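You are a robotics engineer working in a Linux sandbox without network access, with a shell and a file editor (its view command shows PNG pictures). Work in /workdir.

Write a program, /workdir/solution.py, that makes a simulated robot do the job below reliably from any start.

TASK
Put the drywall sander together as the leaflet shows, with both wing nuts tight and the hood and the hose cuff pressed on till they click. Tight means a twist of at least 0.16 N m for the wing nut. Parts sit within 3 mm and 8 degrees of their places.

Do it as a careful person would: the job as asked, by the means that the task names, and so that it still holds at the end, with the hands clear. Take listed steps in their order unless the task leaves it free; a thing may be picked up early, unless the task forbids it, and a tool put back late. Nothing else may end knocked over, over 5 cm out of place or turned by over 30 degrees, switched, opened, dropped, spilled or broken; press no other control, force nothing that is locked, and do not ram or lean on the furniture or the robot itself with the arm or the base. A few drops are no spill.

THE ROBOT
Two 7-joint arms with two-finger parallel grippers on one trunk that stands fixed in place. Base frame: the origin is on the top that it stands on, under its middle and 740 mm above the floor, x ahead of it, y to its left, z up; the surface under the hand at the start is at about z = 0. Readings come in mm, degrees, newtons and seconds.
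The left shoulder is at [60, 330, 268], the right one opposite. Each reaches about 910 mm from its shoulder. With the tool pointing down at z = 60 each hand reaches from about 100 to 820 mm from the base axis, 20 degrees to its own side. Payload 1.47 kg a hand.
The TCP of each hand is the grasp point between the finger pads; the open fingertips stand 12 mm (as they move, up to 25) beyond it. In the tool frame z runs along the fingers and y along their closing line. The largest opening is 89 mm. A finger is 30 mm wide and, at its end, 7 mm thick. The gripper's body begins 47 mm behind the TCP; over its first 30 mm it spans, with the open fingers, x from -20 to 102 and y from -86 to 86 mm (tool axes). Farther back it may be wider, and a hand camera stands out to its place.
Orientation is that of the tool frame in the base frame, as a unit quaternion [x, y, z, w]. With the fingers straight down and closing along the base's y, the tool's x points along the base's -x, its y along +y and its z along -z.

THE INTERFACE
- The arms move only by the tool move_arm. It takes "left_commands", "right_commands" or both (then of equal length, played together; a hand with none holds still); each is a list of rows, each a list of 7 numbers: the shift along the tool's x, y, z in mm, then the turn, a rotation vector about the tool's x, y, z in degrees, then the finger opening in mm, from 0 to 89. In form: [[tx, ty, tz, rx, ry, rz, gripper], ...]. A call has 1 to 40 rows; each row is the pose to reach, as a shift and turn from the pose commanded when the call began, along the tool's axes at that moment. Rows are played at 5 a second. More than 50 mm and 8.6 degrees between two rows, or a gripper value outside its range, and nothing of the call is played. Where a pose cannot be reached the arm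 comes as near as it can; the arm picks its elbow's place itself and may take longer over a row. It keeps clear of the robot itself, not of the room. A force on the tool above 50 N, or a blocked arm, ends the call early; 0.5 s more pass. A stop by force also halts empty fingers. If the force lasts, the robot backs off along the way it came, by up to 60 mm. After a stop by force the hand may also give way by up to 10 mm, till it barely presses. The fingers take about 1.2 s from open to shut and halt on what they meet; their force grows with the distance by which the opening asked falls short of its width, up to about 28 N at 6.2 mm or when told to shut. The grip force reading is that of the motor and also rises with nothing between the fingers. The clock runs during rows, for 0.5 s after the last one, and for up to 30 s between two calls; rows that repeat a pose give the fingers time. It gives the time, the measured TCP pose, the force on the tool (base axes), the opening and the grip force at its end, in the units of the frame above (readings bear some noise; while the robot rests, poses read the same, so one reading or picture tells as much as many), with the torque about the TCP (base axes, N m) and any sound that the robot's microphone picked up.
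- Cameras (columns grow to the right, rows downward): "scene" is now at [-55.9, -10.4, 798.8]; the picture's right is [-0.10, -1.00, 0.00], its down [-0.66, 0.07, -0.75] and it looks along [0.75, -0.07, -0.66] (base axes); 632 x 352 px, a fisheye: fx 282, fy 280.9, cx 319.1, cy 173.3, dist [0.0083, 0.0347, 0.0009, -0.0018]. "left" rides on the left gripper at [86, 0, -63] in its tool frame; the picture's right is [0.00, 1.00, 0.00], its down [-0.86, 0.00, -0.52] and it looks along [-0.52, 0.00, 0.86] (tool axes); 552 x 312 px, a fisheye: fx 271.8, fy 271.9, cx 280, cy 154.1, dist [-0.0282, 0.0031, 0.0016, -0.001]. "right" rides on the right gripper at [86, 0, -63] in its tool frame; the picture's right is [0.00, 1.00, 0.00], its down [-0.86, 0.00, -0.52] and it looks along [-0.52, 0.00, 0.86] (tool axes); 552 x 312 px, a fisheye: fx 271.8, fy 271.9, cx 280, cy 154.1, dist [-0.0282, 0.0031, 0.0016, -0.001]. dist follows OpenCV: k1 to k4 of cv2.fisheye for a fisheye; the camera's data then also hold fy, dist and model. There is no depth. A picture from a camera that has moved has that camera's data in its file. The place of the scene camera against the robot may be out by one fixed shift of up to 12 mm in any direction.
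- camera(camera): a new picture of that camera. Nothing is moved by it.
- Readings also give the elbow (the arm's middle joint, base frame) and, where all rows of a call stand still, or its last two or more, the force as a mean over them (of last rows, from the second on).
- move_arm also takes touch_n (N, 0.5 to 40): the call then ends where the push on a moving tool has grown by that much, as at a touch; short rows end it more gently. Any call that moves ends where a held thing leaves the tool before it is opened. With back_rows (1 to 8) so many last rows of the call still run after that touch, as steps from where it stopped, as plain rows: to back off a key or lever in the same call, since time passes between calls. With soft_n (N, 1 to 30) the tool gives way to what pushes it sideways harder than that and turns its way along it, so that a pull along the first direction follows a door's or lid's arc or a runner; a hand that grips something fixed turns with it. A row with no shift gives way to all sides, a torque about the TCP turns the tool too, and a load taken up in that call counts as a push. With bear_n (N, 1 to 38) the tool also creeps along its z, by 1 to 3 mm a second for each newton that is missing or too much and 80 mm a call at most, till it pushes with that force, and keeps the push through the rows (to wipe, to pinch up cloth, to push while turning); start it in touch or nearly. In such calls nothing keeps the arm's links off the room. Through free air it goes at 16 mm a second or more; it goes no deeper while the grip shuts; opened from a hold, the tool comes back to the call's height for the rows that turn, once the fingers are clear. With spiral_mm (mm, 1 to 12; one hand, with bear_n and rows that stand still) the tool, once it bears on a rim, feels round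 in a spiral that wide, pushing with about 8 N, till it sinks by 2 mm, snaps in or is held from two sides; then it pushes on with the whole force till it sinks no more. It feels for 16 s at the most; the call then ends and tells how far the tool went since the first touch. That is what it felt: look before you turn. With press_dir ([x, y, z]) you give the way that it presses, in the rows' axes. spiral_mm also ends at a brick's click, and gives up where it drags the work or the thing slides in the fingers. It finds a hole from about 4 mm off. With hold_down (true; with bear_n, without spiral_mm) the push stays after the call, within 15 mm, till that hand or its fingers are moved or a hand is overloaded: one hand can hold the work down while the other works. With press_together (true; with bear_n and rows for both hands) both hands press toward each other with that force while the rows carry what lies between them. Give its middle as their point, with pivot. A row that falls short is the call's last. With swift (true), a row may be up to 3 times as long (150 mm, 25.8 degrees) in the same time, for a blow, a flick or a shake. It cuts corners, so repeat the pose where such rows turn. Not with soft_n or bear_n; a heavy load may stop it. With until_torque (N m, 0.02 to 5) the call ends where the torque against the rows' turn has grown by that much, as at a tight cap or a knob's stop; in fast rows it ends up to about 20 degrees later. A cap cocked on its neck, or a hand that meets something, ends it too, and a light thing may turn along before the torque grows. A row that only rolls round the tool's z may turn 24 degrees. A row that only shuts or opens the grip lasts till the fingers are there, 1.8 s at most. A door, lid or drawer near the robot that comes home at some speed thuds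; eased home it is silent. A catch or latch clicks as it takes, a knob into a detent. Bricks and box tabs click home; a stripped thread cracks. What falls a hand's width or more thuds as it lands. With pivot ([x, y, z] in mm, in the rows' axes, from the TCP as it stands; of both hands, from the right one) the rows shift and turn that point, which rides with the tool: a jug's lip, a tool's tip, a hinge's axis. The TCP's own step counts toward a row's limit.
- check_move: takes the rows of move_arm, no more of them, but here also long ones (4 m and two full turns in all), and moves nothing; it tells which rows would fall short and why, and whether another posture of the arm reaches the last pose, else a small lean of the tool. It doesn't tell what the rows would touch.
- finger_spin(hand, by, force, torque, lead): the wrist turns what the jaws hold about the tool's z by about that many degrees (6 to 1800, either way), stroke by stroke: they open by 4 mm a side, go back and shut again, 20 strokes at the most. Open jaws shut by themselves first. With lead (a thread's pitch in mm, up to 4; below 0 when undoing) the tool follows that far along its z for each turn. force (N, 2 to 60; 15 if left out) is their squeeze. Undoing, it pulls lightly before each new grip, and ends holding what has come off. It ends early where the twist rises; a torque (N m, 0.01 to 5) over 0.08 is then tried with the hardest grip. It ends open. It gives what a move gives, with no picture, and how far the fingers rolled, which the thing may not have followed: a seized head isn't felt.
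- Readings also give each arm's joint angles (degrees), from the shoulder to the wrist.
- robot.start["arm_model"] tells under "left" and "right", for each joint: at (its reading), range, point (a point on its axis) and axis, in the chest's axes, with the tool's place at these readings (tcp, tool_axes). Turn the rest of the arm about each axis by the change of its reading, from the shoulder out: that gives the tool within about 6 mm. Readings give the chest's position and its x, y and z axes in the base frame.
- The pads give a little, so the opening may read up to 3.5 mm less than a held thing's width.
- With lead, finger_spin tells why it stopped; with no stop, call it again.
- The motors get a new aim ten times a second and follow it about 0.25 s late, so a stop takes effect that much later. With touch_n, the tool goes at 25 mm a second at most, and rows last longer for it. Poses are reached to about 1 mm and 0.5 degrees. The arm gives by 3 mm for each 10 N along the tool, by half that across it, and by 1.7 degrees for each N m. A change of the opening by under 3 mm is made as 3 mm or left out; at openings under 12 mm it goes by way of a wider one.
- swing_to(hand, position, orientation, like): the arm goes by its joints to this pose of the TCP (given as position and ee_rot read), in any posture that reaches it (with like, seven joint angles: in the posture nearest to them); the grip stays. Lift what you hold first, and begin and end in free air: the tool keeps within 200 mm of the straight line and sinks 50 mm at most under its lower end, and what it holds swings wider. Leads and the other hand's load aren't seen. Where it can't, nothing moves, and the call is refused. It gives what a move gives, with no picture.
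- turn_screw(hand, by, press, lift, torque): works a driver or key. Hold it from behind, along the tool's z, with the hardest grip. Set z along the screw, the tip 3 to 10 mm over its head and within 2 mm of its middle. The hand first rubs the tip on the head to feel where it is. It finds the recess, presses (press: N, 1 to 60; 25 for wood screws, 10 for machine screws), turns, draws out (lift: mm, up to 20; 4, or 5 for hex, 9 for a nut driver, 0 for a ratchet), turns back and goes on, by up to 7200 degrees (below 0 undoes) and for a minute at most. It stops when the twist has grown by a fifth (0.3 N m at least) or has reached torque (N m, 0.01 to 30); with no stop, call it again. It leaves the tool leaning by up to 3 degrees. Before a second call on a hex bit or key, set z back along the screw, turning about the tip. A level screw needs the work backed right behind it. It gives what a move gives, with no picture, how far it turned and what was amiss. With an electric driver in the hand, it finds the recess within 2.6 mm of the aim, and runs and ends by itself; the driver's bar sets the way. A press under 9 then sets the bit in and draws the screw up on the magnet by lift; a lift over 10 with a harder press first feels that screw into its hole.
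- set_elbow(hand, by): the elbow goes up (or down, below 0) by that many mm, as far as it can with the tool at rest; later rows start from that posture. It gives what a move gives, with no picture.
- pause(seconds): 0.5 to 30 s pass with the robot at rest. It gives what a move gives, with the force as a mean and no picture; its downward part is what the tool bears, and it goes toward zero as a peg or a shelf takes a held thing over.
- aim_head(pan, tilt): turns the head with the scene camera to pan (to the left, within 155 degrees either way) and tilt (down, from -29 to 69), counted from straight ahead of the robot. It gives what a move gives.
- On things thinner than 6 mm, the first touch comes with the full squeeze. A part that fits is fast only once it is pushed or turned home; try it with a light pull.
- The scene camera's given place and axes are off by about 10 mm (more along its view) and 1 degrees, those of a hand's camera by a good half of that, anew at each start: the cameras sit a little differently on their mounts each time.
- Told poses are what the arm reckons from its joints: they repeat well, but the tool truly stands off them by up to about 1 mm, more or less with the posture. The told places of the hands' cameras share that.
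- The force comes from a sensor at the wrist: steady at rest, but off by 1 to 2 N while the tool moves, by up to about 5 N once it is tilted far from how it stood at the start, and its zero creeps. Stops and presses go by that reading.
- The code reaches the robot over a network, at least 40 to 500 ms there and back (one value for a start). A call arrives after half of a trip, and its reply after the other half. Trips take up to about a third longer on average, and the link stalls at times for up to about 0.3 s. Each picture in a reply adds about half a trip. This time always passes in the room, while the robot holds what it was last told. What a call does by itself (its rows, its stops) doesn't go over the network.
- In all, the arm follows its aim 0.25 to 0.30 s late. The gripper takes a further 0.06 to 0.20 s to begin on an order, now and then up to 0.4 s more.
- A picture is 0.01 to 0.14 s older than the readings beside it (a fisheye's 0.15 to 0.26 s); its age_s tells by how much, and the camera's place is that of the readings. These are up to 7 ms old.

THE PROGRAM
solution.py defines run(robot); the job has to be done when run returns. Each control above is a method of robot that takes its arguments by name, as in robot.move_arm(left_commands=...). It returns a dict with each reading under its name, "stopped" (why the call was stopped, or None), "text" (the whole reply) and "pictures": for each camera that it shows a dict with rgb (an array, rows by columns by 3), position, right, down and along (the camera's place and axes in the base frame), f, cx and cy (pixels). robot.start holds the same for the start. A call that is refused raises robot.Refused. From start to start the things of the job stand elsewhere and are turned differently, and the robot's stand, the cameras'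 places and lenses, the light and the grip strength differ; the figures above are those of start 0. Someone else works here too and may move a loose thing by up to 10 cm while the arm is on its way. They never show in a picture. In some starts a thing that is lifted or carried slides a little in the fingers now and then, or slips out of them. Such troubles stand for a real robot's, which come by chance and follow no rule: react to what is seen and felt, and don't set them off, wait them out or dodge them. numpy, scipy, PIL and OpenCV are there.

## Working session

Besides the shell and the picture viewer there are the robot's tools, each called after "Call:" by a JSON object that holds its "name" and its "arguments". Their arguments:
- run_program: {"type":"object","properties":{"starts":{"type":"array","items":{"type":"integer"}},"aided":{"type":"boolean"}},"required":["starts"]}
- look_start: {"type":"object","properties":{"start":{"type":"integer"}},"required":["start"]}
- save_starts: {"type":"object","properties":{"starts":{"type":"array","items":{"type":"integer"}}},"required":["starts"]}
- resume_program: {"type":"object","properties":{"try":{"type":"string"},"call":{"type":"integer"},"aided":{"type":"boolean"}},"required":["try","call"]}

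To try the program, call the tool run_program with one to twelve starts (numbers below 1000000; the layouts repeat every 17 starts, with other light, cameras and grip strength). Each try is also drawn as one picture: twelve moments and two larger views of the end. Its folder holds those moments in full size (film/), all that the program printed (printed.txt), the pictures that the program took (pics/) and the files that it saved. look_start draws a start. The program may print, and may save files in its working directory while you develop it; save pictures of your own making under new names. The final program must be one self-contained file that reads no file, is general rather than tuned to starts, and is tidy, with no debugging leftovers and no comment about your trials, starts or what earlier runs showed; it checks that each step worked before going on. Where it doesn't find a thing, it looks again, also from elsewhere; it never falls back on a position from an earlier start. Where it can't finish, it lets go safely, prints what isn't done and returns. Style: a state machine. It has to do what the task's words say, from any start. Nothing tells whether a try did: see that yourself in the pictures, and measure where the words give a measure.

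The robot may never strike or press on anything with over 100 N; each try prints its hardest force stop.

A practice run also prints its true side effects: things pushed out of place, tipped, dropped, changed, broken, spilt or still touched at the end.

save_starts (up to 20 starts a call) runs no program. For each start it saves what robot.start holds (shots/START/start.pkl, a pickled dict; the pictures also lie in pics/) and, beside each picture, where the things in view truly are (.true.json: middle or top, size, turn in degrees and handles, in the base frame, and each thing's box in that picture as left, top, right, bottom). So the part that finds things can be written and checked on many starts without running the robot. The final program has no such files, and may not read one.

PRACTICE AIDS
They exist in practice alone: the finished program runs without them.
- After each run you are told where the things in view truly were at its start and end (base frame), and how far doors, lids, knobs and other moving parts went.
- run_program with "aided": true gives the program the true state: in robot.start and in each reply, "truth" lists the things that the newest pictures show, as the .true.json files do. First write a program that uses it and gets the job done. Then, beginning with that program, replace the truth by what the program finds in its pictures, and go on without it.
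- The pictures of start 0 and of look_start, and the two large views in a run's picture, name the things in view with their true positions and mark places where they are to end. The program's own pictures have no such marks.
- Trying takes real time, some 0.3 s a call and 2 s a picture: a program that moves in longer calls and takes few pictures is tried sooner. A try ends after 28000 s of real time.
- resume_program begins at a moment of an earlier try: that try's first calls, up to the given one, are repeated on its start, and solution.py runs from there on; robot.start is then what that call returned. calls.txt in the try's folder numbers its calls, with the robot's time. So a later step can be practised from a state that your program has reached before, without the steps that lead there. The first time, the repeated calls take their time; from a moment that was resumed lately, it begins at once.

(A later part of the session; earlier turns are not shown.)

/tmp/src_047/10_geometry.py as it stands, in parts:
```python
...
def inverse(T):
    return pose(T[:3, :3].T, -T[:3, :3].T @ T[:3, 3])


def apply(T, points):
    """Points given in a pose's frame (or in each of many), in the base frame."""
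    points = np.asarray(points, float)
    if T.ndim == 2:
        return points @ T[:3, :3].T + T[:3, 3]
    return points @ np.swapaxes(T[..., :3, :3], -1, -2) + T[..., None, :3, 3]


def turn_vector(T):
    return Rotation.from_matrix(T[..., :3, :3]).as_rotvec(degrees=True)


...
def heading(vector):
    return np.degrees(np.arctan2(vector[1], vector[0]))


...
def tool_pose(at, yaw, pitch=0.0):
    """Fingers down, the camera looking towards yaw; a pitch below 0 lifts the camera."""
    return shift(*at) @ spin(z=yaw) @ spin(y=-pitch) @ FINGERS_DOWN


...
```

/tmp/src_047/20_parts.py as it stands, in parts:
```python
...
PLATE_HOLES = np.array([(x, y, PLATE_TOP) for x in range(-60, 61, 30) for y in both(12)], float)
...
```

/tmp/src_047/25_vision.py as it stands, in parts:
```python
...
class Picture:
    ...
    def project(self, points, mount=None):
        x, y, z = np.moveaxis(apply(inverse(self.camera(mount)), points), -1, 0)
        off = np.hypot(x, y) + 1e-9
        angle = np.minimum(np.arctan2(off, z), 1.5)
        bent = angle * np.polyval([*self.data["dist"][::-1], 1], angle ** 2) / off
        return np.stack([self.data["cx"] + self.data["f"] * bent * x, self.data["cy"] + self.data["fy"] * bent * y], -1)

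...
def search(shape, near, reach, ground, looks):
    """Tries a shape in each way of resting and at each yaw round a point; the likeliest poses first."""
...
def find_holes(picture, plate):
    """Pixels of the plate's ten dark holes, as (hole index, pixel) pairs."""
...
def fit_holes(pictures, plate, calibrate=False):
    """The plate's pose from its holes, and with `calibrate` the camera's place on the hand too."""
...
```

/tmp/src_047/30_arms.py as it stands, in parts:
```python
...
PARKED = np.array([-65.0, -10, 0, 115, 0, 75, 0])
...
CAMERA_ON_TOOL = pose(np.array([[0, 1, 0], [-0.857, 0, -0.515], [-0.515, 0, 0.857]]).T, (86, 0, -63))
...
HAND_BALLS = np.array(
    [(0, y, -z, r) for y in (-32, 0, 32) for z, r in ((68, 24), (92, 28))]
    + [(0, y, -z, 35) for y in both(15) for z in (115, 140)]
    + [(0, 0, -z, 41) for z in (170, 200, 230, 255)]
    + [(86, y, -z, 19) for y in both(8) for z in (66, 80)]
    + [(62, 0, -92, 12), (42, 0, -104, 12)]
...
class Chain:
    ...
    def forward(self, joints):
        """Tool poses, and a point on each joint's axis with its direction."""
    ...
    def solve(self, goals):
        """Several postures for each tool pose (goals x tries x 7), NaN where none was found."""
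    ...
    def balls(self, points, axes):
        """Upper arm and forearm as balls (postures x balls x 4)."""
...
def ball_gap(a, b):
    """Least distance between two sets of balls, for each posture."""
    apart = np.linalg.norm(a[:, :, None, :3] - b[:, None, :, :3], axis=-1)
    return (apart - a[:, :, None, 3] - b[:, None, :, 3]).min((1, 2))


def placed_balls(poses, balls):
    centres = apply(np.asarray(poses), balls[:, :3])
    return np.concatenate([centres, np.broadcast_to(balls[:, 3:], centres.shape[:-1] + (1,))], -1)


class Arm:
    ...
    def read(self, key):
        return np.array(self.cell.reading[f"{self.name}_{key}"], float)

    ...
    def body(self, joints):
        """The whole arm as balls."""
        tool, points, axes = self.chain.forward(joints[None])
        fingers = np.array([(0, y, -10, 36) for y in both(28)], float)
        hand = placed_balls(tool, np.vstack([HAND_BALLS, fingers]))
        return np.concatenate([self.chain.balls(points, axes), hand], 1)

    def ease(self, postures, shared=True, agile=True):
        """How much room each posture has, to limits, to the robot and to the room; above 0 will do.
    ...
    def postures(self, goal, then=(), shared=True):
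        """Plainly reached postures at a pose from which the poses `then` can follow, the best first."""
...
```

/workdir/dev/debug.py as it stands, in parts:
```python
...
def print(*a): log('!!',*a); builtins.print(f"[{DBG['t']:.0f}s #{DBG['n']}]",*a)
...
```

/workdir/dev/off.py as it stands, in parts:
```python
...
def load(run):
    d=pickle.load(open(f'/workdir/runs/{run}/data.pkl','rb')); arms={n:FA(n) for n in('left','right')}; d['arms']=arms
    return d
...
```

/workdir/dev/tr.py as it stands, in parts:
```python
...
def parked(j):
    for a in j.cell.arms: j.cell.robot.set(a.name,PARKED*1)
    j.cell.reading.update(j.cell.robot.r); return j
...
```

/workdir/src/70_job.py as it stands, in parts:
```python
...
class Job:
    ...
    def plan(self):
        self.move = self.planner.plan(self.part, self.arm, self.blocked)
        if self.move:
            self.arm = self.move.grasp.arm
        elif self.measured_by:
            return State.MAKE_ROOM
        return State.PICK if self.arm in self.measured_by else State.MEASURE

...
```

```bash
cd /workdir/dev; cat > t29.py <<'E'
from t27 import *
d=load('047_start8'); p=min(d['plans'],key=lambda p:abs(p['n']-194)); j=parked(job(p['room'])); P=j.planner; L,A=j.cell.arms
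print(p['joints'])
for ql in (p['joints'][0],PARKED,np.r_[-80,PARKED[1:]],np.r_[-95,PARKED[1:]]):
  j.cell.robot.set('left',ql*1.); j.cell.reading.update(j.cell.robot.r); print(ql,L.body(ql)[0,:5])
  for z in (42,106,160):
    T=tool_pose((113,136,z),-96); q=A.chain.solve(T[None])[0]; q=q[~np.isnan(q[:,0])]
    tool,pts,ax=A.chain.forward(q); b=np.concatenate([A.chain.balls(pts,ax),placed_balls(tool,HAND_BALLS)],1)
    print(z,A.ease(q,True).round(),ball_gap(b,L.body(ql))-10,A.postures(T,[tool_pose((113,136,42),-96)],True)[1].round(2).tolist())
E
OMP_NUM_THREADS=1 python3 t29.py; cd ..; grep -v "lower\|weigh" runs/047_start32/log.txt | grep -i "check\|block\|plan\|!!\|slid" | cut -c1-200 | awk '!(/check/ && c++%4)' | head -90
```

```text
[array([-48.3, -10.6, -15.2, 115.1,  -3.1,  75. , 101. ]), array([ 77. , -51.8, -45.8, 166.9, -41.2,  59.7,  41.2])]
[-48.3 -10.6 -15.2 115.1  -3.1  75.  101. ] [[125.4 275.4 253.8  42. ]
 [ 63.7 333.9 239.4  70. ]
 [ 68.  301.2 354.6  72. ]
 [ 38.6 305.8 441.   55. ]
 [ 29.6 295.7 513.   55. ]]
42 [  3.  17. -38.  28. -68.   3.   3. -34. -33.] [ 47.4  47.4  47.4  47.4  47.4  47.4  47.4 -34.5 -33. ] []
106 [  3.  10. -15.  16. -46.   2.   4. -43. -40.] [ 15.8  15.8  15.8  15.8  15.8  15.8  15.8 -42.9 -39.7] []
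160 [-15. -15. -15. -15. -22. -15. -15.] [-15.1 -15.1 -15.1 -15.1 -15.1 -15.1 -15.1] []
[-65. -10.   0. 115.   0.  75.   0.] [[138.2 296.3 253.8  42. ]
 [ 62.3 334.5 239.3  70. ]
 [ 76.3 305.5 354.8  72. ]
 [ 47.2 302.3 441.3  55. ]
 [ 41.8 290.7 513.5  55. ]]
42 [  3.  17. -38.  28. -68.   3.   3. -28. -14.] [ 59.8  59.8  59.8  59.8  59.8  59.8  59.8 -18.4 -14. ] [0.75, 0.6, 0.13, 0.12, 0.12]
106 [  3.  10. -15.  20. -46.   2.   4. -42. -35.] [ 30.9  30.9  30.9  30.9  30.9  30.9  30.9 -41.6 -35.4] [0.6, 0.35, 0.14, 0.12, 0.08]
160 [  3.   6.   1.   6. -22.   3.   3.] [6.3 6.3 6.3 6.3 6.3 6.3 6.3] [0.21, 0.19, 0.13, 0.12, 0.02]
[-80. -10.   0. 115.   0.  75.   0.] [[144.3 317.6 253.8  42. ]
 [ 61.  334.9 239.3  70. ]
 [ 82.1 310.5 354.8  72. ]
 [ 54.8 299.9 441.3  55. ]
 [ 52.6 287.3 513.5  55. ]]
42 [  3.  17. -38.  28. -68.   3.   3. -28.  -7.] [ 63.4  63.4  63.4  63.4  63.4  63.4  63.4 -16.1  -7.5] [0.75, 0.6, 0.13, 0.12, 0.12]
106 [  3.  10. -15.  20. -46.   2.   4. -38. -30.] [ 36.4  36.4  36.4  36.4  36.4  36.4  36.4 -38.2 -30. ] [0.6, 0.35, 0.14, 0.12, 0.08]
160 [  3.   6.   1.  14. -22.   3.   3.] [25.4 25.4 25.4 25.4 25.4 25.4 25.4] [0.4, 0.21, 0.13, 0.12, 0.02]
[-95. -10.   0. 115.   0.  75.   0.] [[144.6 339.8 253.8  42. ]
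 [ 59.7 335.  239.3  70. ]
 [ 86.3 316.9 354.8  72. ]
 [ 62.7 299.5 441.3  55. ]
 [ 63.8 286.8 513.5  55. ]]
42 [  3.  17. -38.  28. -68.   3.   3. -28.  -5.] [ 68.7  68.7  68.7  68.7  68.7  68.7  68.7 -12.   -4.1] [0.75, 0.6, 0.13, 0.12, 0.12]
106 [  3.  10. -15.  20. -46.   2.   4. -33. -23.] [ 36.9  36.9  36.9  36.9  36.9  36.9  36.9 -32.8 -23.2] [0.6, 0.35, 0.14, 0.12, 0.08]
160 [  3.   6.   1.  14. -22.   3.   3.] [26. 26. 26. 26. 26. 26. 26.] [0.4, 0.21, 0.13, 0.12, 0.02]
[101s c19 #74]   sliding plate plate [246.5 148.   17. ] yaw 149.6 tilt 0 err [ 1.5 -1.   0. ] true yaw -30.0 tilt 0 to [246.6 122.5   0. ] 159.54235379181216 right
[116s c19 #82]   slid plate plate [246.3 123.   17. ] yaw 159.5 tilt 0 err [1.3 0.  0. ] true yaw -21.0 tilt 0
[121s c20 #89] plan r seats 4 w 26/42 lean 0 tool [ 0.   0.  27.4] room 2.5 0s
[121s c20 #89]    blocked: the right arm has no posture for that pose [  30.4   11.4   38.7  107.8   -2.8   71.1 -149.4] [ 370.5 -132.9  110.4] [-15.5   9.1   0. ] 59
[121s c20 #89]    blocked: the right arm has no posture for that pose [  30.4   11.4   38.7  107.8   -2.8   71.1 -149.4] [ 397.9 -181.5  110.4] [ 0.2 18.  -0. ] -1
[135s c21 #96] plan r seats 4 w 26/42 lean 0 tool [ 0.   0.  27.4] room 2.5 0s
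[135s c21 #97]    check: (row 9: the arm would meet the other arm; short by 15.0 mm and 1.0 degrees; no clear posture reaches the last pose from here; it does with the tool tu
[135s c21 #101]    check: (row 14: the arm would meet the other arm; short by 8.0 mm and 3.0 degrees; no clear posture reaches the last pose from here; it does with the tool tu
[140s c21 #111]    check: (row 8: the arm would meet the other arm; short by 16.0 mm and 1.0 degrees; no clear posture reaches the last pose from here; it does with the tool tu
[144s c22 #118]    check: (row 11: the arm would meet the other arm; short by 14.0 mm and 0.0 degrees; no clear posture reaches the last pose from here; it does with the tool t
[144s c22 #118]    blocked: no clear way for the right arm [ 56.5 -30.9 -12.9 144.8 -12.2  65.6  90.8] [215.1 149.2 203.9] [-16.2 -18.9   0. ] 139
[144s c22 #122]    check: (row 10: the arm would meet the other arm; short by 21.0 mm and 0.0 degrees; no clear posture reaches the last pose from here; it does with the tool t
[150s c23 #132]    check: (row 9: the arm would meet the other arm; short by 9.0 mm and 1.0 degrees; no clear posture reaches the last pose from here; it does with the tool tur
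[150s c23 #136]    check: (row 10: the arm would meet the other arm; short by 23.0 mm and 0.0 degrees; no clear posture reaches the last pose from here; it does with the tool t
[155s c25 #141]    blocked: no clear way for the right arm [ 27.8 -32.8   9.2 141.    2.6  71.5  94.3] [226.3 158.4 203.9] [-21.6 -12.2   0. ] 119
[190s c25 #164] plan r seats 2 w 26/42 lean 0 tool [ 0.   0.  27.4] room 2.5 0s
[197s c26 #171] plan r seats 2 w 26/42 lean 0 tool [ 0.   0.  27.4] room 2.5 0s
[214s c26 #184]    blocked: the right arm has no posture for that pose [  17.2   -1.9   17.2  147.1    1.    34.8 -132.9] [134.8 163.9 106.9] [0. 0. 0.] -111
[258s c30 #212] plan l places 4 w 38/54 lean 0 tool [-17.   -0.6  14. ] [ 279.3 -173.3    9.3] tilt 26 room 2.5 3s
[288s c35 #222] plan l places 4 w 38/54 lean 0 tool [-16.6  -4.1  17.9] [ 278.8 -172.4    9.3] tilt 26 room 2.5 2s
[320s c38 #243] plan l seats 5 w 3/19 lean 0 tool [ 0.  0. 39.] room 2.5 1s
[333s c39 #253] !! pick: the wing nut has been moved
[335s c43 #254] plan r places 4 w 21/37 lean 24 tool [-21.5   9.6  10.5] [154.6  15.6   7.6] tilt 91 room 2.5 4s
[370s c44 #275]    check: (row 2: the arm would meet the robot's body; short by 12.0 mm and 2.0 degrees; no clear posture reaches the last pose from here; it does with the tool
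[378s c45 #282]    blocked: no clear way for the right arm [ 140.9 -100.3  -41.8  133.9  -60.1  130.6  106.2] [  69.1 -196.7  231.7] [ -2.7 -30.9   0. ] 175
[384s c54 #291] plan l places 4 w 21/37 lean 18 tool [-21.7   9.7  10.5] [ 265.3 -153.9   13.5] tilt 89 room 2.5 4s
[410s c55 #303]    blocked: no clear way for the left arm [  0.  -67.3  10.8 163.3   4.   87.6 -61.8] [ 185.6 -250.6   94.5] [14.   8.4 -0. ] -59
[416s c55 #306]    blocked: the left arm has no posture for that pose [  45.8   48.3   40.    78.4  -19.    75.8 -133.8] [ 185.7 -188.6  107.3] [-0.1  0.3  0. ] 21
[416s c55 #306]    blocked: the left arm has no posture for that pose [  45.8   48.3   40.    78.4  -19.    75.8 -133.8] [ 175.8 -174.9  107.3] [-0.3  0.2  0. ] 51
[416s c55 #306]    blocked: the left arm has no posture for that pose [  45.8   48.3   40.    78.4  -19.    75.8 -133.8] [ 187.8 -202.5  107.3] [ 0.   0.3 -0. ] -4
[431s c60 #314] plan l places 4 w 21/37 lean 12 tool [-20.2  11.5  10.5] [ 266.8 -156.6   13.5] tilt 89 room 2.5 3s
[457s c60 #328] !! restage: the wing nut slipped out of the fingers
[464s c63 #336] plan r seats 27 w 3/19 lean 0 tool [ 0.  0. 39.] room 2.5 1s
[488s c67 #345] plan r seats 27 w 3/19 lean 0 tool [ 0.  0. 39.] room 2.5 1s
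[488s c68 #345]    blocked: no clear way for the right arm [ 119.7  -74.1  -71.4  150.8  -66.2   85.  -143.1] [269.1 158.  203.9] [-20.4  14.3   0. ] 55
[734s c91 #467] plan r places 4 w 21/37 lean 12 tool [-16.1 -14.4  10.4] [ 318.4 -141.9   17.4] tilt 93 room 0.8 20s
[755s c91 #468]    blocked: the right arm has no posture for that pose [ 89.5  14.7 -38.1 115.1  11.4  53.8  87.7] [ 217.5 -370.9   94.4] [-16.2  -2.2   0. ] 98
[755s c91 #468]    blocked: the right arm has no posture for that pose [ 89.5  14.7 -38.1 115.1  11.4  53.8  87.7] [ 237.9 -371.7   94.4] [-16.    3.4   0. ] 78
[755s c91 #468]    blocked: the right arm has no posture for that pose [ 89.5  14.7 -38.1 115.1  11.4  53.8  87.7] [ 169.5 -447.2   94.4] [  5.  -15.6   0. ] -162
[761s c91 #474]    blocked: the right arm has no posture for that pose [ 22.  -40.7 -26.2 171.  -34.4  61.8 146. ] [ 240.3 -429.8  111.4] [-0.4 -9.7  0. ] -2
[761s c91 #474]    blocked: the right arm has no posture for that pose [ 22.  -40.7 -26.2 171.  -34.4  61.8 146. ] [ 239.2 -423.4  111.4] [ 3.7 -8.9  0. ] 23
[770s c101 #483] !! measure: the wing nut is not where it was seen
[770s c101 #483] !! choose: no wing nut was found
[810s c112 #515] plan r seats 9 w 3/19 lean 0 tool [ 0.  0. 39.] room 2.5 1s
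[830s c114 #523] plan r seats 9 w 3/19 lean 0 tool [ 0.  0. 39.] room 2.5 1s
[851s c115 #536]    blocked: the right arm has no posture for that pose [  8.3 -12.1  13.3 155.2   4.6  36.9 103.9] [135.7 162.6 118. ] [0. 0. 0.] -10
[851s c115 #536]    blocked: the right arm has no posture for that pose [  8.3 -12.1  13.3 155.2   4.6  36.9 103.9] [135.7 162.7 118. ] [0. 0. 0.] 30
[851s c115 #536]    blocked: the right arm has no posture for that pose [  8.3 -12.1  13.3 155.2   4.6  36.9 103.9] [135.7 162.7 118. ] [0. 0. 0.] 10
[851s c115 #536]    blocked: the right arm has no posture for that pose [  8.3 -12.1  13.3 155.2   4.6  36.9 103.9] [135.7 162.7 118. ] [0. 0. 0.] 50
[851s c115 #536]    blocked: the right arm has no posture for that pose [  8.3 -12.1  13.3 155.2   4.6  36.9 103.9] [135.5 162.5 118. ] [0. 0. 0.] -110
[851s c115 #536]    blocked: the right arm has no posture for that pose [  8.3 -12.1  13.3 155.2   4.6  36.9 103.9] [135.6 162.8 118. ] [0. 0. 0.] 70
[851s c115 #536]    blocked: the right arm has no posture for that pose [  8.3 -12.1  13.3 155.2   4.6  36.9 103.9] [135.6 162.5 118. ] [0. 0. 0.] -70
[851s c115 #536]    blocked: the right arm has no posture for that pose [  8.3 -12.1  13.3 155.2   4.6  36.9 103.9] [135.5 162.8 118. ] [0. 0. 0.] 110
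[851s c115 #536]    blocked: the right arm has no posture for that pose [  8.3 -12.1  13.3 155.2   4.6  36.9 103.9] [135.5 162.6 118. ] [0. 0. 0.] -150
[851s c115 #536] !! fit: no clear way for the wing nut
[903s c131 #577] plan r seats 9 w 3/19 lean 0 tool [ 0.  0. 39.] room 2.5 1s
[919s c132 #579]    blocked: the right arm has no posture for that pose [-45.9 -10.6 -17.5 115.1  -3.1  75.   12.1] [339.9 277.2  97.3] [-13.3  -9.5   0. ] 126
[931s c133 #588] plan none wing nut 0s
[931s c133 #588] !! make_room: no way to take the wing nut
[939s c134 #595]   sliding plate plate [248.  121.6  17. ] yaw 160.1 tilt 0 err [ 1.   0.6 -0. ] true yaw -20.0 tilt 0 to [259.6 109.2  -0.1] 160.19466270336105 right
[955s c135 #603]   slid plate plate [259.2 109.2  17. ] yaw 160.5 tilt 0 err [1.2 0.2 0. ] true yaw -20.0 tilt 0
[963s c136 #613] plan r seats 9 w 3/19 lean 0 tool [ 0.  0. 39.] room 2.5 1s
[969s c138 #619] plan r seats 9 w 3/19 lean 0 tool [ 0.  0. 39.] room 2.5 1s
[1175s c139 #721] plan l seats 2 w 8/24 lean 0 tool [ 0.   0.  33.8] room 2.5 0s
[1182s c139 #723]    blocked: the left arm has no posture for that pose [-20.  -13.5 -40.2 114.8  -9.1  75.8  29.6] [255.8 426.4 147.8] [20.4 -1.1  0. ] -93
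[1182s c139 #723]    blocked: the left arm has no posture for that pose [-20.  -13.5 -40.2 114.8  -9.1  75.8  29.6] [238.5 430.3 147.8] [18.8 -8.   0. ] -113
[1188s c140 #729] plan l seats 2 w 8/24 lean 0 tool [ 0.   0.  33.8] room 2.5 0s
[1238s c150 #756] plan l places 4 w 32/43 lean 49 tool [65.  23.7 61.9] [338.9 485.   23.9] tilt 22 room 2.5 9s
[1254s c161 #763] plan l places 4 w 32/43 lean 43 tool [64.8 22.8 61.4] [338.9 485.   23.9] tilt 22 room 2.5 10s
[1295s c162 #783] plan l seats 2 w 28/44 lean 0 tool [-5.   0.  82.8] room 2.5 0s
[1342s c163 #814] plan r seats 14 w 43/59 lean 0 tool [ 0.   0.  28.6] room 2.5 1s
[1359s c164 #827] plan r seats 14 w 43/59 lean 0 tool [ 0.   0.  28.6] room 2.5 0s
[1406s c165 #858] plan l seats 23 w 36/52 lean 0 tool [ 0.   0.  60.3] room 2.5 0s
[1425s c166 #868] plan l seats 23 w 36/52 lean 0 tool [ 0.   0.  60.3] room 2.5 0s
[1473s c167 #894] !! the sander is assembled
[1477s c167 #896] !! cpu 167 swings 47 slid-plate bar:1 bar:6 thud nut:2 T0.37/6.0 slid-plate nut:1 T0.31/6.0 grid:1 hood:1 snap ring:2 cuff:1 snap
```

```bash
cd /workdir/dev; cat > t25.py <<'E'
from tr import *
d=load('047_start30')
idx=[i for i,p in enumerate(d['pics']) if p['arm']=='left' and p['n']<=50]
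pl=[x for x in d['pics'][idx[-1]]['room'] if x[0]=='plate'][0][1]; print(pl[:3,3],heading(pl[:3,0]))
pics=[pic(d,i) for i in idx]; a=pics[0].arm
P=pl
for k in range(2):
    for p in pics:
        h=find_holes(p,P); print(len(h),p.eye,[i for i,_ in h],np.mean([q-p.project(apply(P,PLATE_HOLES[i])) for i,q in h],0) if h else '',np.std([q-p.project(apply(P,PLATE_HOLES[i])) for i,q in h],0) if h else '')
    f=fit_holes(pics,P,True); print(f[0][:3,3],f[1][:3,3],turn_vector(f[1])); P=f[0]; a.mount=f[1]; a.calibrated=True
print(d['mounts']['left'][:3,3],turn_vector(d['mounts']['left'])); print(pics[0].told[:3,3],turn_vector(inverse(CAMERA_ON_TOOL)@pics[0].told))
E
OMP_NUM_THREADS=1 python3 t25.py; cd ..; head -12 runs/047_start30/log.txt | cut -c1-200; sed -n 70,100p src/25_vision.py
```

```text
[275.3 194.2   0. ] 122.40037069168548
0 [214.2 -48.1 395.8] []  
8 [470.6  44.8 395.4] [0, 1, 2, 3, 4, 5, 6, 7] [-3.7  6.4] [0.4 0.3]
8 [363.6 118.5 394.4] [0, 1, 2, 3, 4, 5, 6, 7] [-3.9  8.3] [0.4 0.1]
4 [439.6 363.  394.9] [0, 6, 8, 9] [ 7.  -6.3] [0.2 0.8]
0 [322.1 591.2 395.5] []  
10 [236.1 182.2 254.1] [0, 1, 2, 3, 4, 5, 6, 7, 8, 9] [-8.4 -6. ] [1.1 1.3]
9 [272.4 100.4 194. ] [0, 1, 2, 3, 4, 5, 7, 8, 9] [ -2.  -19.3] [2.4 3.1]
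10 [340.5 228.3 220.1] [0, 1, 2, 3, 4, 5, 6, 7, 8, 9] [15.7 -6.1] [1.5 1. ]
10 [261.4 299.6 187.6] [0, 1, 2, 3, 4, 5, 6, 7, 8, 9] [7.1 3.7] [0.7 0.6]
[280.1 185.1   0. ] [-22.3  -8.5  -6.4] [-0.5  4.7 -2.6]
0 [213.3 -23.5 393.7] []  
8 [456.5  65.  393.4] [0, 1, 2, 3, 4, 5, 6, 7] [-0.1  1.3] [0.2 1.6]
8 [349.5 138.7 392.4] [0, 1, 2, 3, 4, 5, 6, 7] [-3.6  7.8] [0.2 1. ]
3 [415.8 369.5 392.9] [2, 4, 6] [-6.6  5.5] [0.2 0.6]
0 [299.8 580.8 393.4] []  
10 [260.7 181.2 252.1] [0, 1, 2, 3, 4, 5, 6, 7, 8, 9] [ 1.5 -4.5] [0.6 0.6]
9 [281.8 122.7 199.2] [0, 1, 2, 3, 4, 5, 7, 8, 9] [0.2 0.2] [0.9 0.9]
10 [316.1 225.  222.1] [0, 1, 2, 3, 4, 5, 6, 7, 8, 9] [ 0.6 -0.9] [0.7 0.7]
10 [256.  276.4 194.3] [0, 1, 2, 3, 4, 5, 6, 7, 8, 9] [-0.8 -0.2] [0.8 1.7]
[280.1 185.1   0. ] [-22.3  -8.5  -6.4] [-0.5  4.7 -2.6]
[-6.5 -5.6  4.4] [-0.8 -0.6 -0.2]
[ 86.1  -0.6 -64. ] [-0.1 -0.  -0. ]
[67s c5 #50] !! survey: the left camera could not be calibrated
[67s c5 #50] RECOVER
[140s c9 #104] !! survey: the left camera could not be calibrated
[140s c9 #104] RECOVER
[211s c13 #158] mount left [-6.5 -5.6  4.4] [-0.76, -0.63, -0.22] 9
[238s c14 #176] mount right [-1.5  0.8  6.4] [-0.08, -0.07, -0.42] 9
[238s c22 #176] surveyed; missing [] boards 2
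[255s c25 #182] plate r plate [279.6 183.6  17. ] yaw 122.8 tilt 0 err [ 1.6 -0.4 -0. ] true yaw 123.0 tilt 0 match 0.95
[255s c25 #182]   sliding plate plate [279.6 183.6  17. ] yaw 122.8 tilt 0 err [ 1.6 -0.4 -0. ] true yaw 123.0 tilt 0 to [292.6 170.8   0. ] 112.71332202974338 right
[257s c25 #183]     grip 74 -> 73.9 z 207.1 207.1 F [-0.5 -0.4  0.7]
[271s c25 #190]        [279.7 183.9  36.9] [-0.6 -0.4  0.6] None
[271s c25 #190]     feel [279.7 183.9  36.9] - goal [279.6 183.6  37.1] F [-0.6 -0.4  0.6]
    def camera(self, mount=None):
        mount = self.arm.mount if mount is None else mount
        return self.tool @ pose(mount[:3, :3] @ self.told[:3, :3], self.told[:3, 3] + mount[:3, 3])

    @property
    def eye(self):
        return self.camera()[:3, 3]

    def project(self, points, mount=None):
        x, y, z = np.moveaxis(apply(inverse(self.camera(mount)), points), -1, 0)
        off = np.hypot(x, y) + 1e-9
        angle = np.minimum(np.arctan2(off, z), 1.5)
        bent = angle * np.polyval([*self.data["dist"][::-1], 1], angle ** 2) / off
        return np.stack([self.data["cx"] + self.data["f"] * bent * x, self.data["cy"] + self.data["fy"] * bent * y], -1)

    def open_view(self, hidden=()):
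        """Where the picture is not covered by the fingers or by the things named."""
        view = self.lit.copy()
        covers = [(self.tool, solid) for solid in finger_solids(self.opening)]
        for place, solid in covers + [(thing.place, solid) for thing in hidden for solid in thing.shape.solids]:
            corners = apply(place, solid.corners)
            if apply(inverse(self.camera()), corners)[:, 2].max() > 20:
                pixels = self.project(np.vstack([corners, (corners + np.roll(corners, 1, 0)) / 2]))
                cv2.fillConvexPoly(view, cv2.convexHull(pixels.round().astype(np.int32)), 0)
        margin = 5 if self.arm.calibrated else 25
        return cv2.erode(view, np.ones((margin, margin))).astype(np.float32)

    def shows(self, point, margin=20):
        pixel = self.project(point)
        return np.all(pixel > margin) and np.all(pixel < np.array(self.size) - margin)
```

```bash
cd /workdir; awk '/grid/{f=1} f' runs/047_start18/log.txt | cut -c1-170 | awk '!(/lower/ && c++>14 && c<62)' | head -120
```

```text
[1325s c133 #639] measured r dust grid [252.7 383.8  16.7] yaw 94.9 tilt 0 err [-1.3  1.8 -0.3] true yaw -85.0 tilt 0 match 0.98
[1325s c135 #639] plan r places 4 w 8/24 lean 12 tool [-12.9   0.   37.1] [375.  25.   0.] tilt 0 room 2.5 2s
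[1325s c135 #639] PICK
[1330s c135 #640]     grip 24 -> 23.9 z 148.1 147.9 F [-0.2 -0.6  1.1]
[1332s c135 #643]   confirm 1.00 [ 0.8 -0.1  0.1]
[1337s c135 #644]     feel [253.6 370.5  43.4] - goal [253.8 370.9  43.3] F [0.  0.  1.3]
[1339s c135 #645]     grip -2 -> 8.0 z 43.4 43.4 F [-0.1 -0.5  1.4]
[1341s c135 #646]   take width 8.0
[1341s c135 #646] RESTAGE
[1349s c135 #649]     lower [369.   14.3  37.4] touch exp z 37.3 F 4 w 8.0
[1362s c136 #659] measured r dust grid [374.6  25.9  10.8] yaw 60.0 tilt 0 err [-0.4  0.9 -0.2] true yaw -120.0 tilt 0 match 0.98
[1362s c136 #659] plan r seats 2 w 8/24 lean 0 tool [ 0.   0.  33.8] room 2.5 0s
[1362s c136 #659] PICK
[1370s c136 #665] plate r plate [275.6  97.1  17. ] yaw 50.2 tilt 0 err [-0.4  2.1 -0. ] true yaw -130.0 tilt 0 match 0.69
[1372s c136 #666]     grip 24 -> 23.9 z 209.0 208.7 F [ 0.  -0.2  1.4]
[1377s c136 #669]   confirm 1.00 [-0.4 -0.3  0.1]
[1382s c136 #670]     feel [374.3  26.1  33.6] - goal [374.6  25.9  34. ] F [ 0.1 -0.2  1.6]
[1384s c136 #671]     grip -2 -> 8.0 z 33.6 33.8 F [-0.1 -0.3  1.8]
[1386s c136 #672]   take width 8.0
[1386s c136 #672] FIT
[1393s c136 #676]     lower [272.4 100.4  57.7] touch exp z 55.5 F 4 w 8.0
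[1394s c136 #677]   ledge +2.2
[1398s c136 #679]     lower [275.7  97.1  57.6] touch exp z 57.7 F 4 w 8.0
[1403s c136 #682]     lower [275.4  95.9  56. ] touch exp z 57.7 F 4 w 8.0
[1409s c136 #685]     lower [276.   96.   53.4] - exp z 57.7 F 4 w 8.0
[1411s c136 #686]     lower [276.6  96.5  47.6] touch exp z 49.7 F 4 w 8.0
[1411s c136 #686]   inserted, depth 10.1
[1415s c136 #688] plan l seats 2 w 28/44 lean 0 tool [-5.   0.  82.8] room 2.5 0s
[1434s c137 #699] measured l hood [357.2 391.2  46.1] yaw -85.1 tilt 0 err [-0.8  0.2  0.1] true yaw -85.0 tilt 0 match 0.94
[1434s c137 #699] plan l seats 2 w 28/44 lean 0 tool [-5.   0.  82.8] room 2.5 0s
[1434s c137 #699] PICK
[1455s c138 #710] plate l plate [274.3  95.6  17. ] yaw 50.3 tilt 0 err [-1.7  0.6  0. ] true yaw -130.0 tilt 0 match 0.70
[1458s c138 #711]     grip 44 -> 44.1 z 209.5 209.5 F [-0.6 -0.4  0.8]
[1461s c138 #714]   confirm 0.93 [ 0.  -0.7 -0.1]
[1466s c138 #715]     feel [356.5 396.3  88.6] - goal [356.8 396.2  88.9] F [-1.  -0.9  0.9]
[1468s c138 #716]     grip 18 -> 27.9 z 88.6 88.8 F [-0.7 -0.6  1.1]
[1470s c138 #717]   take width 27.9
[1470s c138 #717] FIT
[1479s c138 #721]     lower [279.7  97.7 103.7] touch exp z 104.7 F 4 w 27.9
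[1480s c138 #722]   ledge -1.0
[1484s c138 #724]     lower [278.6  98.6 103.8] touch exp z 103.7 F 4 w 27.9
[1489s c138 #727]     lower [276.3  98.4 103.8] touch exp z 103.7 F 4 w 27.9
[1494s c138 #730]     lower [278.5  98.1 104. ] touch exp z 103.7 F 4 w 27.9
[1499s c138 #733]     lower [278.7  99.7 104.2] touch exp z 103.7 F 4 w 27.9
[1504s c138 #736]     lower [278.4 100.1 104.3] touch exp z 103.7 F 4 w 27.9
[1509s c138 #739]     lower [277.2 101.1 104.1] touch exp z 103.7 F 4 w 27.9
[1514s c138 #742]     lower [276.3  99.5 104. ] touch exp z 103.7 F 4 w 27.9
[1519s c138 #745]     lower [277.2  99.4 103.9] touch exp z 103.7 F 4 w 27.9
[1736s c139 #875] !! fit: the hood found no way in
[1736s c139 #875] RECOVER
[1753s c140 #882] plan l seats 2 w 28/44 lean 0 tool [-5.   0.  82.8] room 2.5 0s
[1762s c140 #889] measured l hood [372.9  23.5  40.1] yaw 59.7 tilt 0 err [-1.1  0.5  0.1] true yaw 60.0 tilt 0 match 0.94
[1762s c140 #889] plan l seats 2 w 28/44 lean 0 tool [-5.   0.  82.8] room 2.5 0s
[1762s c140 #889] PICK
[1769s c141 #895] plate l plate [274.4  93.9  17. ] yaw 50.6 tilt 0 err [-1.6 -0.1 -0. ] true yaw -129.0 tilt 0 match 0.85
[1772s c141 #896]     grip 44 -> 44.1 z 208.5 208.5 F [-1.5 -1.2  0.6]
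[1774s c141 #899]   confirm 0.99 [ 0.2  0.1 -0.1]
[1779s c141 #900]     feel [369.7  19.2  83.4] - goal [370.4  19.2  82.8] F [-1.2 -0.8  0.9]
[1781s c141 #901]     grip 18 -> 27.9 z 83.4 83.7 F [-1.  -0.5  0.9]
[1782s c141 #902]   take width 27.9
[1782s c141 #902] FIT
[1796s c141 #907]   ledge +0.1
[1805s c141 #912]     lower [277.1  96.5 107.6] touch exp z 105.7 F 4 w 27.9
[1810s c141 #915]     lower [278.3  97.2 100.8] - exp z 105.7 F 4 w 27.9
[1812s c141 #916]     lower [278.5  96.6  99. ] touch exp z 97.7 F 4 w 27.9
[1812s c141 #916]   inserted, depth 6.7
[1812s c141 #916] PRESS
[1823s c141 #920]    SOUND heard: snap
[1823s c141 #920]     feel [278.2  97.3 118.7] touch goal [278.5  96.6 101.3] F [-0.5 -0.3  1.9]
[1824s c141 #921]   pressed True stood 1.3 over
[1826s c142 #922] plan r seats 13 w 43/59 lean 0 tool [ 0.   0.  28.6] room 2.5 1s
[1843s c142 #931] measured r suction ring [ 434.3 -290.4   15.1] yaw -3.9 tilt 0 err [-0.7  1.6  0.1] true yaw 81.0 tilt 0 match 0.89
[1843s c143 #931] plan r seats 13 w 43/59 lean 0 tool [ 0.   0.  28.6] room 2.5 0s
[1843s c143 #931] PICK
[1854s c143 #937] plate r plate [274.3  94.3  17. ] yaw 50.3 tilt 0 err [-0.7  2.3  0. ] true yaw -129.0 tilt 0 match 0.79
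[1856s c143 #938]     grip 59 -> 58.8 z 233.8 233.8 F [-0.3 -0.3  1.7]
[1860s c143 #941]   confirm 0.81 [ 0.  -0.1 -0.1]
[1865s c143 #942]     feel [ 434.8 -290.1   35. ] - goal [ 434.4 -290.4   34.6] F [-0.8 -0.3  1.8]
[1867s c143 #943]     grip 33 -> 42.8 z 35.0 35.3 F [-0.5 -0.4  2.3]
[1868s c143 #944]   take width 42.8
[1868s c143 #944] FIT
[1878s c143 #948]     lower [230.9  50.  118.4] touch exp z 117.2 F 6 w 42.4
[1879s c143 #949]   ledge +1.2
[1885s c143 #952]     lower [236.2  48.  115.3] touch exp z 118.4 F 6 w 42.0
[1886s c143 #953]     lower [236.6  48.2 110.3] touch exp z 71.4 F 6 w 42.0
[1888s c143 #954]     lower [236.3  47.9 110.3] touch exp z 71.4 F 16 w 42.0
[1888s c143 #954] !! fit: the suction ring sticks on its way in
[1888s c143 #954] RECOVER
[1897s c144 #958]     lower [349.3 -24.7  34.1] touch exp z 30.4 F 4 w 42.0
[1902s c145 #961] plan r seats 13 w 43/59 lean 0 tool [ 0.   0.  28.6] room 2.5 1s
[1910s c145 #968] measured r suction ring [351.7 -28.2   9. ] yaw -2.1 tilt 0 err [-0.3  1.8  0. ] true yaw 180.0 tilt 0 match 0.98
[1910s c146 #968] plan r seats 13 w 43/59 lean 0 tool [ 0.   0.  28.6] room 2.5 1s
[1910s c146 #968] PICK
[1925s c146 #979] plate r plate [273.   93.4  17. ] yaw 50.3 tilt 0 err [-1.   1.4 -0. ] true yaw -129.0 tilt 0 match 0.88
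[1928s c146 #980]     grip 59 -> 58.8 z 234.6 234.4 F [-0.1 -0.4  2. ]
[1931s c146 #983]   confirm 0.95 [ 0.1  0.1 -0.1]
[1936s c146 #984]     feel [351.5 -28.2  28.9] - goal [351.7 -28.2  28.6] F [0.2 0.2 2. ]
[1938s c146 #985]     grip 33 -> 42.8 z 28.9 29.0 F [0.  0.2 2.2]
[1940s c146 #986]   take width 42.8
[1940s c146 #986] FIT
[1954s c146 #994]     lower [229.6  48.6 117.8] touch exp z 117.0 F 6 w 42.8
[1956s c146 #995]   ledge +0.8
[1960s c146 #997]     lower [235.1  46.6 113. ] - exp z 117.8 F 6 w 42.8
[1964s c146 #998]     lower [234.9  46.9  71. ] touch exp z 70.8 F 6 w 42.8
[1964s c146 #998]   inserted, depth 46.8
[1968s c148 #1000] plan r places 4 w 36/52 lean 36 tool [-11.    0.   50.5] [358.7 -28.2   6.2] tilt 18 room 2.5 2s
[1979s c149 #1007] measured r hose cuff [ 300.4 -279.7   25.9] yaw -165.2 tilt 94 err [-0.6  1.3 -0.1] true yaw 103.0 tilt 94 match 0.97
[1979s c150 #1007] plan r places 4 w 36/52 lean 36 tool [-11.    0.   50.5] [358.7 -28.2   6.2] tilt 18 room 2.5 2s
[1979s c150 #1007] PICK
[1984s c150 #1008]     grip 52 -> 51.7 z 155.5 155.4 F [-0.2 -0.5  2. ]
[1988s c151 #1011]   confirm 0.82 [-0.9 -0.1 -0.1]
[1993s c151 #1012]     feel [ 321.  -275.3   35.8] - goal [ 321.2 -275.5   35.5] F [-0.2 -0.2  1.9]
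[1995s c151 #1013]     grip 26 -> 39.3 z 35.8 35.9 F [-0.5  0.1  1.9]
[1997s c151 #1014]     grip 52 -> 52.1 z 35.9 35.9 F [-0.5  0.1  1.7]
[1997s c151 #1014]   take width 52.1
[1997s c151 #1014] !! pick: the fingers did not close rightly on the hose cuff
[1997s c151 #1014] RECOVER
[1999s c152 #1015] plan r places 4 w 40/56 lean 36 tool [-10.7   0.   18.3] [ 376.6 -240.9   12.2] tilt 18 room 2.5 2s
[2003s c152 #1016]    blocked: the right arm has no posture for that pose [  6.2   0.6   5.6 135.1   0.   80.3   0.6] [ 244.9 -271.2  143.8] [ -2.7 -17.2   0. ] 171
[2003s c152 #1016]    blocked: the right arm has no posture for that pose [  6.2   0.6   5.6 135.1   0.   80.3   0.6] [ 252.4 -308.8  143.8] [  9.  -14.9   0. ] -149
```

```bash
cd /workdir; cat > dev/nuts.py <<'E'
import glob,re,sys
for f in sorted(sum([glob.glob(f'/workdir/runs/{r}*/log.txt') for r in sys.argv[1:]],[])):
    L=open(f).read().splitlines(); plan=meas=None
    for i,l in enumerate(L):
        if '] plan ' in l: plan=l
        if '] measured' in l: meas=l
        if l.endswith('PICK') and meas and 'wing nut' in meas and 'places' in plan:
            out=[]
            for m in L[i+1:]:
                if 'take width' in m: out.append('w'+m.split()[-1])
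                if 'touch goal' in m: out.append('touch')
                if 'SOUND' in m: out.append(m.split()[-1])
                if '!!' in m and 'STOP' not in m: out.append(m.split('!!')[1][:60])
                if 'lower' in m: out.append('low%+.1f'%(float(m.split(']')[1].split()[-1])-float(m.split('exp z')[1].split()[0])))
                if '] measured' in m: out.append('->'+re.search(r'true yaw.*match',m).group(0)[-15:-6] if 'true' in m else '?'); break
            print(f.split('/')[-2],l.split(']')[0].split()[-1],re.search(r'\[(.*?)\] yaw',meas.split('nut')[1]).group(1),re.search(r'tilt \d+',meas).group(0),'|',re.sub(r' +',' ',re.sub(r'places \d|\] \[.*?\]| \d+s$','',plan.split('plan')[1])),'|',*out)
E
python3 dev/nuts.py 047 046 | cut -c1-230
```

```text
046_start10 #184  165.1 -132.4    7.5 tilt 93 |  l w 38/49 lean 0 tool [-18. -0.5 26.9 tilt 90 room 2.5 | touch w38.0 low+0.4 ->0 tilt 90
046_start10 #205  286.9 -108.    13.5 tilt 90 |  l w 38/54 lean 0 tool [-16.5 3.6 18. tilt 26 room 2.5 | touch w37.2 low+0.7 ->.0 tilt 0
046_start10 #351  176.4 -204.7    8.9 tilt 83 |  r w 31/47 lean 30 tool [-20. -4.8 13. tilt 83 room 2.5 | touch w31.5 low-0.1 ->0 tilt 90
046_start10 #382  335.  -105.7   13.4 tilt 91 |  r w 38/54 lean 0 tool [-16.3 -4.9 13.7 tilt 26 room 2.5 | touch w37.2 low+0.6 ->.0 tilt 0
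046_start14 #181  218.6 -145.8   13.5 tilt 90 |  l w 38/54 lean 0 tool [-16.1 5.3 14. tilt 26 room 2.5 | touch w37.2 low+1.1 ->.0 tilt 0
046_start14 #308  180.8 -208.3   13.7 tilt 89 |  l w 21/32 lean 1 tool [-17. 5.9 10.5 tilt 90 room 2.5 | touch w21.3 low+4.4 ->0 tilt 90
046_start14 #338  237.7 -159.5   13.7 tilt 94 |  l w 21/37 lean 4 tool [-17.8 -5.8 10.4 tilt 90 room 2.5 | touch w21.3 low+2.9 ->0 tilt 90
046_start14 #359  289.9 -139.5   13.5 tilt 93 |  l w 21/37 lean 3 tool [-17.9 5.5 10.4 tilt 90 room 2.5 | touch w21.3 low+2.9 ->0 tilt 90
046_start14 #390  238.4 -160.4   13.5 tilt 93 |  l w 21/37 lean 3 tool [-17.9 -5.5 10.4 tilt 90 room 2.5 | touch w21.3 low+2.7 ->0 tilt 90
046_start14 #414  289.5 -138.2   13.4 tilt 91 |  l w 38/54 lean 0 tool [-16.4 4.7 13.8 tilt 26 room 2.5 | touch w37.2 low+1.0 ->.0 tilt 0
046_start16 #194  159.3 -142.8   13.7 tilt 92 |  l w 21/37 lean 2 tool [-19.9 2.3 10.5 tilt 92 room 2.5 | touch w20.5 low-0.2 ->0 tilt 90
046_start16 #215  232.5 -167.1   13.4 tilt 92 |  l w 38/54 lean 0 tool [-16.4 -4.7 13.5 tilt 26 room 2.5 | touch w37.1 low+0.8 ->.0 tilt 0
046_start16 #419  132.5 -267.7    7.4 tilt 91 |  r w 32/48 lean 36 tool [-21.9 -1.6 18.4 tilt 91 room 0.8 |  pick: no clear way for the right arm ->0 tilt 90
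046_start2 #247  216.  -278.6   13.9 tilt 95 |  l w 38/49 lean 0 tool [-15.5 5.2 6.7 tilt 95 room 0.8 | touch w37.2 low+0.5 ->0 tilt 90
046_start2 #272  356.3 -215.5   13.6 tilt 89 |  l w 38/54 lean 0 tool [-16.4 3.7 14.2 tilt 26 room 2.5 | touch w37.2 low+2.3 ->.0 tilt 0
046_start2 #474  178.3 -320.2    7.5 tilt 93 |  r w 38/54 lean 30 tool [-20.7 5.9 14.8 tilt 93 room 0.8 | touch w14.1  pick: the wing nut lies askew in the fingers low+0.4 ->0 tilt 90
046_start2 #508  373.6 -189.8   13.5 tilt 93 |  r w 21/37 lean 7 tool [-19.9 4.1 10.4 tilt 90 room 2.5 | touch w21.1 low+0.8 ->0 tilt 90
046_start2 #550  392.1 -217.3   13.4 tilt 91 |  l w 38/54 lean 0 tool [-16.2 -5.3 15.8 tilt 26 room 2.5 | touch w37.2 low+0.4 ->.0 tilt 0
046_start3 #149  196.1 -120.7   13.4 tilt 92 |  l w 21/37 lean 2 tool [-17.6 -5.5 10.4 tilt 90 room 2.5 | touch w21.3 low+2.8 ->0 tilt 90
046_start3 #170  229.4 -123.3   13.5 tilt 90 |  l w 38/54 lean 0 tool [-16.2 4.9 14. tilt 26 room 2.5 | touch w37.2 low+1.4 ->.0 tilt 0
046_start3 #349 243.2 -34.9  13.4 tilt 91 |  r w 32/48 lean 18 tool [-22.1 6.9 11. tilt 91 room 2.5 | w32.0 low-0.2 ->0 tilt 90
046_start3 #376  266.6 -123.1   13.5 tilt 90 |  l w 38/54 lean 0 tool [-16.3 4.6 14. tilt 26 room 2.5 | touch w37.2 low+1.0 ->.0 tilt 0
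046_start3 #551  121.2 -211.6    7.4 tilt 91 |  l w 21/37 lean 12 tool [-17.4 14. 10.5 tilt 91 room 2.5 | touch w20.3 low+5.8 ->0 tilt 90
046_start3 #576  259.9 -128.1   13.4 tilt 91 |  l w 38/54 lean 0 tool [-16.5 4.5 13.6 tilt 26 room 2.5 | touch w37.2 low+0.7 ->.0 tilt 0
046_start7 #183  195.1 -425.7   13.7 tilt 89 |  r w 21/37 lean 18 tool [-18.4 -13. 10.5 tilt 89 room 2.5 | touch w20.4 low-0.1 ->0 tilt 90Traceback (most recent call last):
  File "/workdir/dev/nuts.py", line 14, in <module>
    if 'lower' in m: out.append('low%+.1f'%(float(m.split(']')[1].split()[-1])-float(m.split('exp z')[1].split()[0])))
                                                  ~~~~~~~~~~~~^^^
IndexError: list index out of range
```

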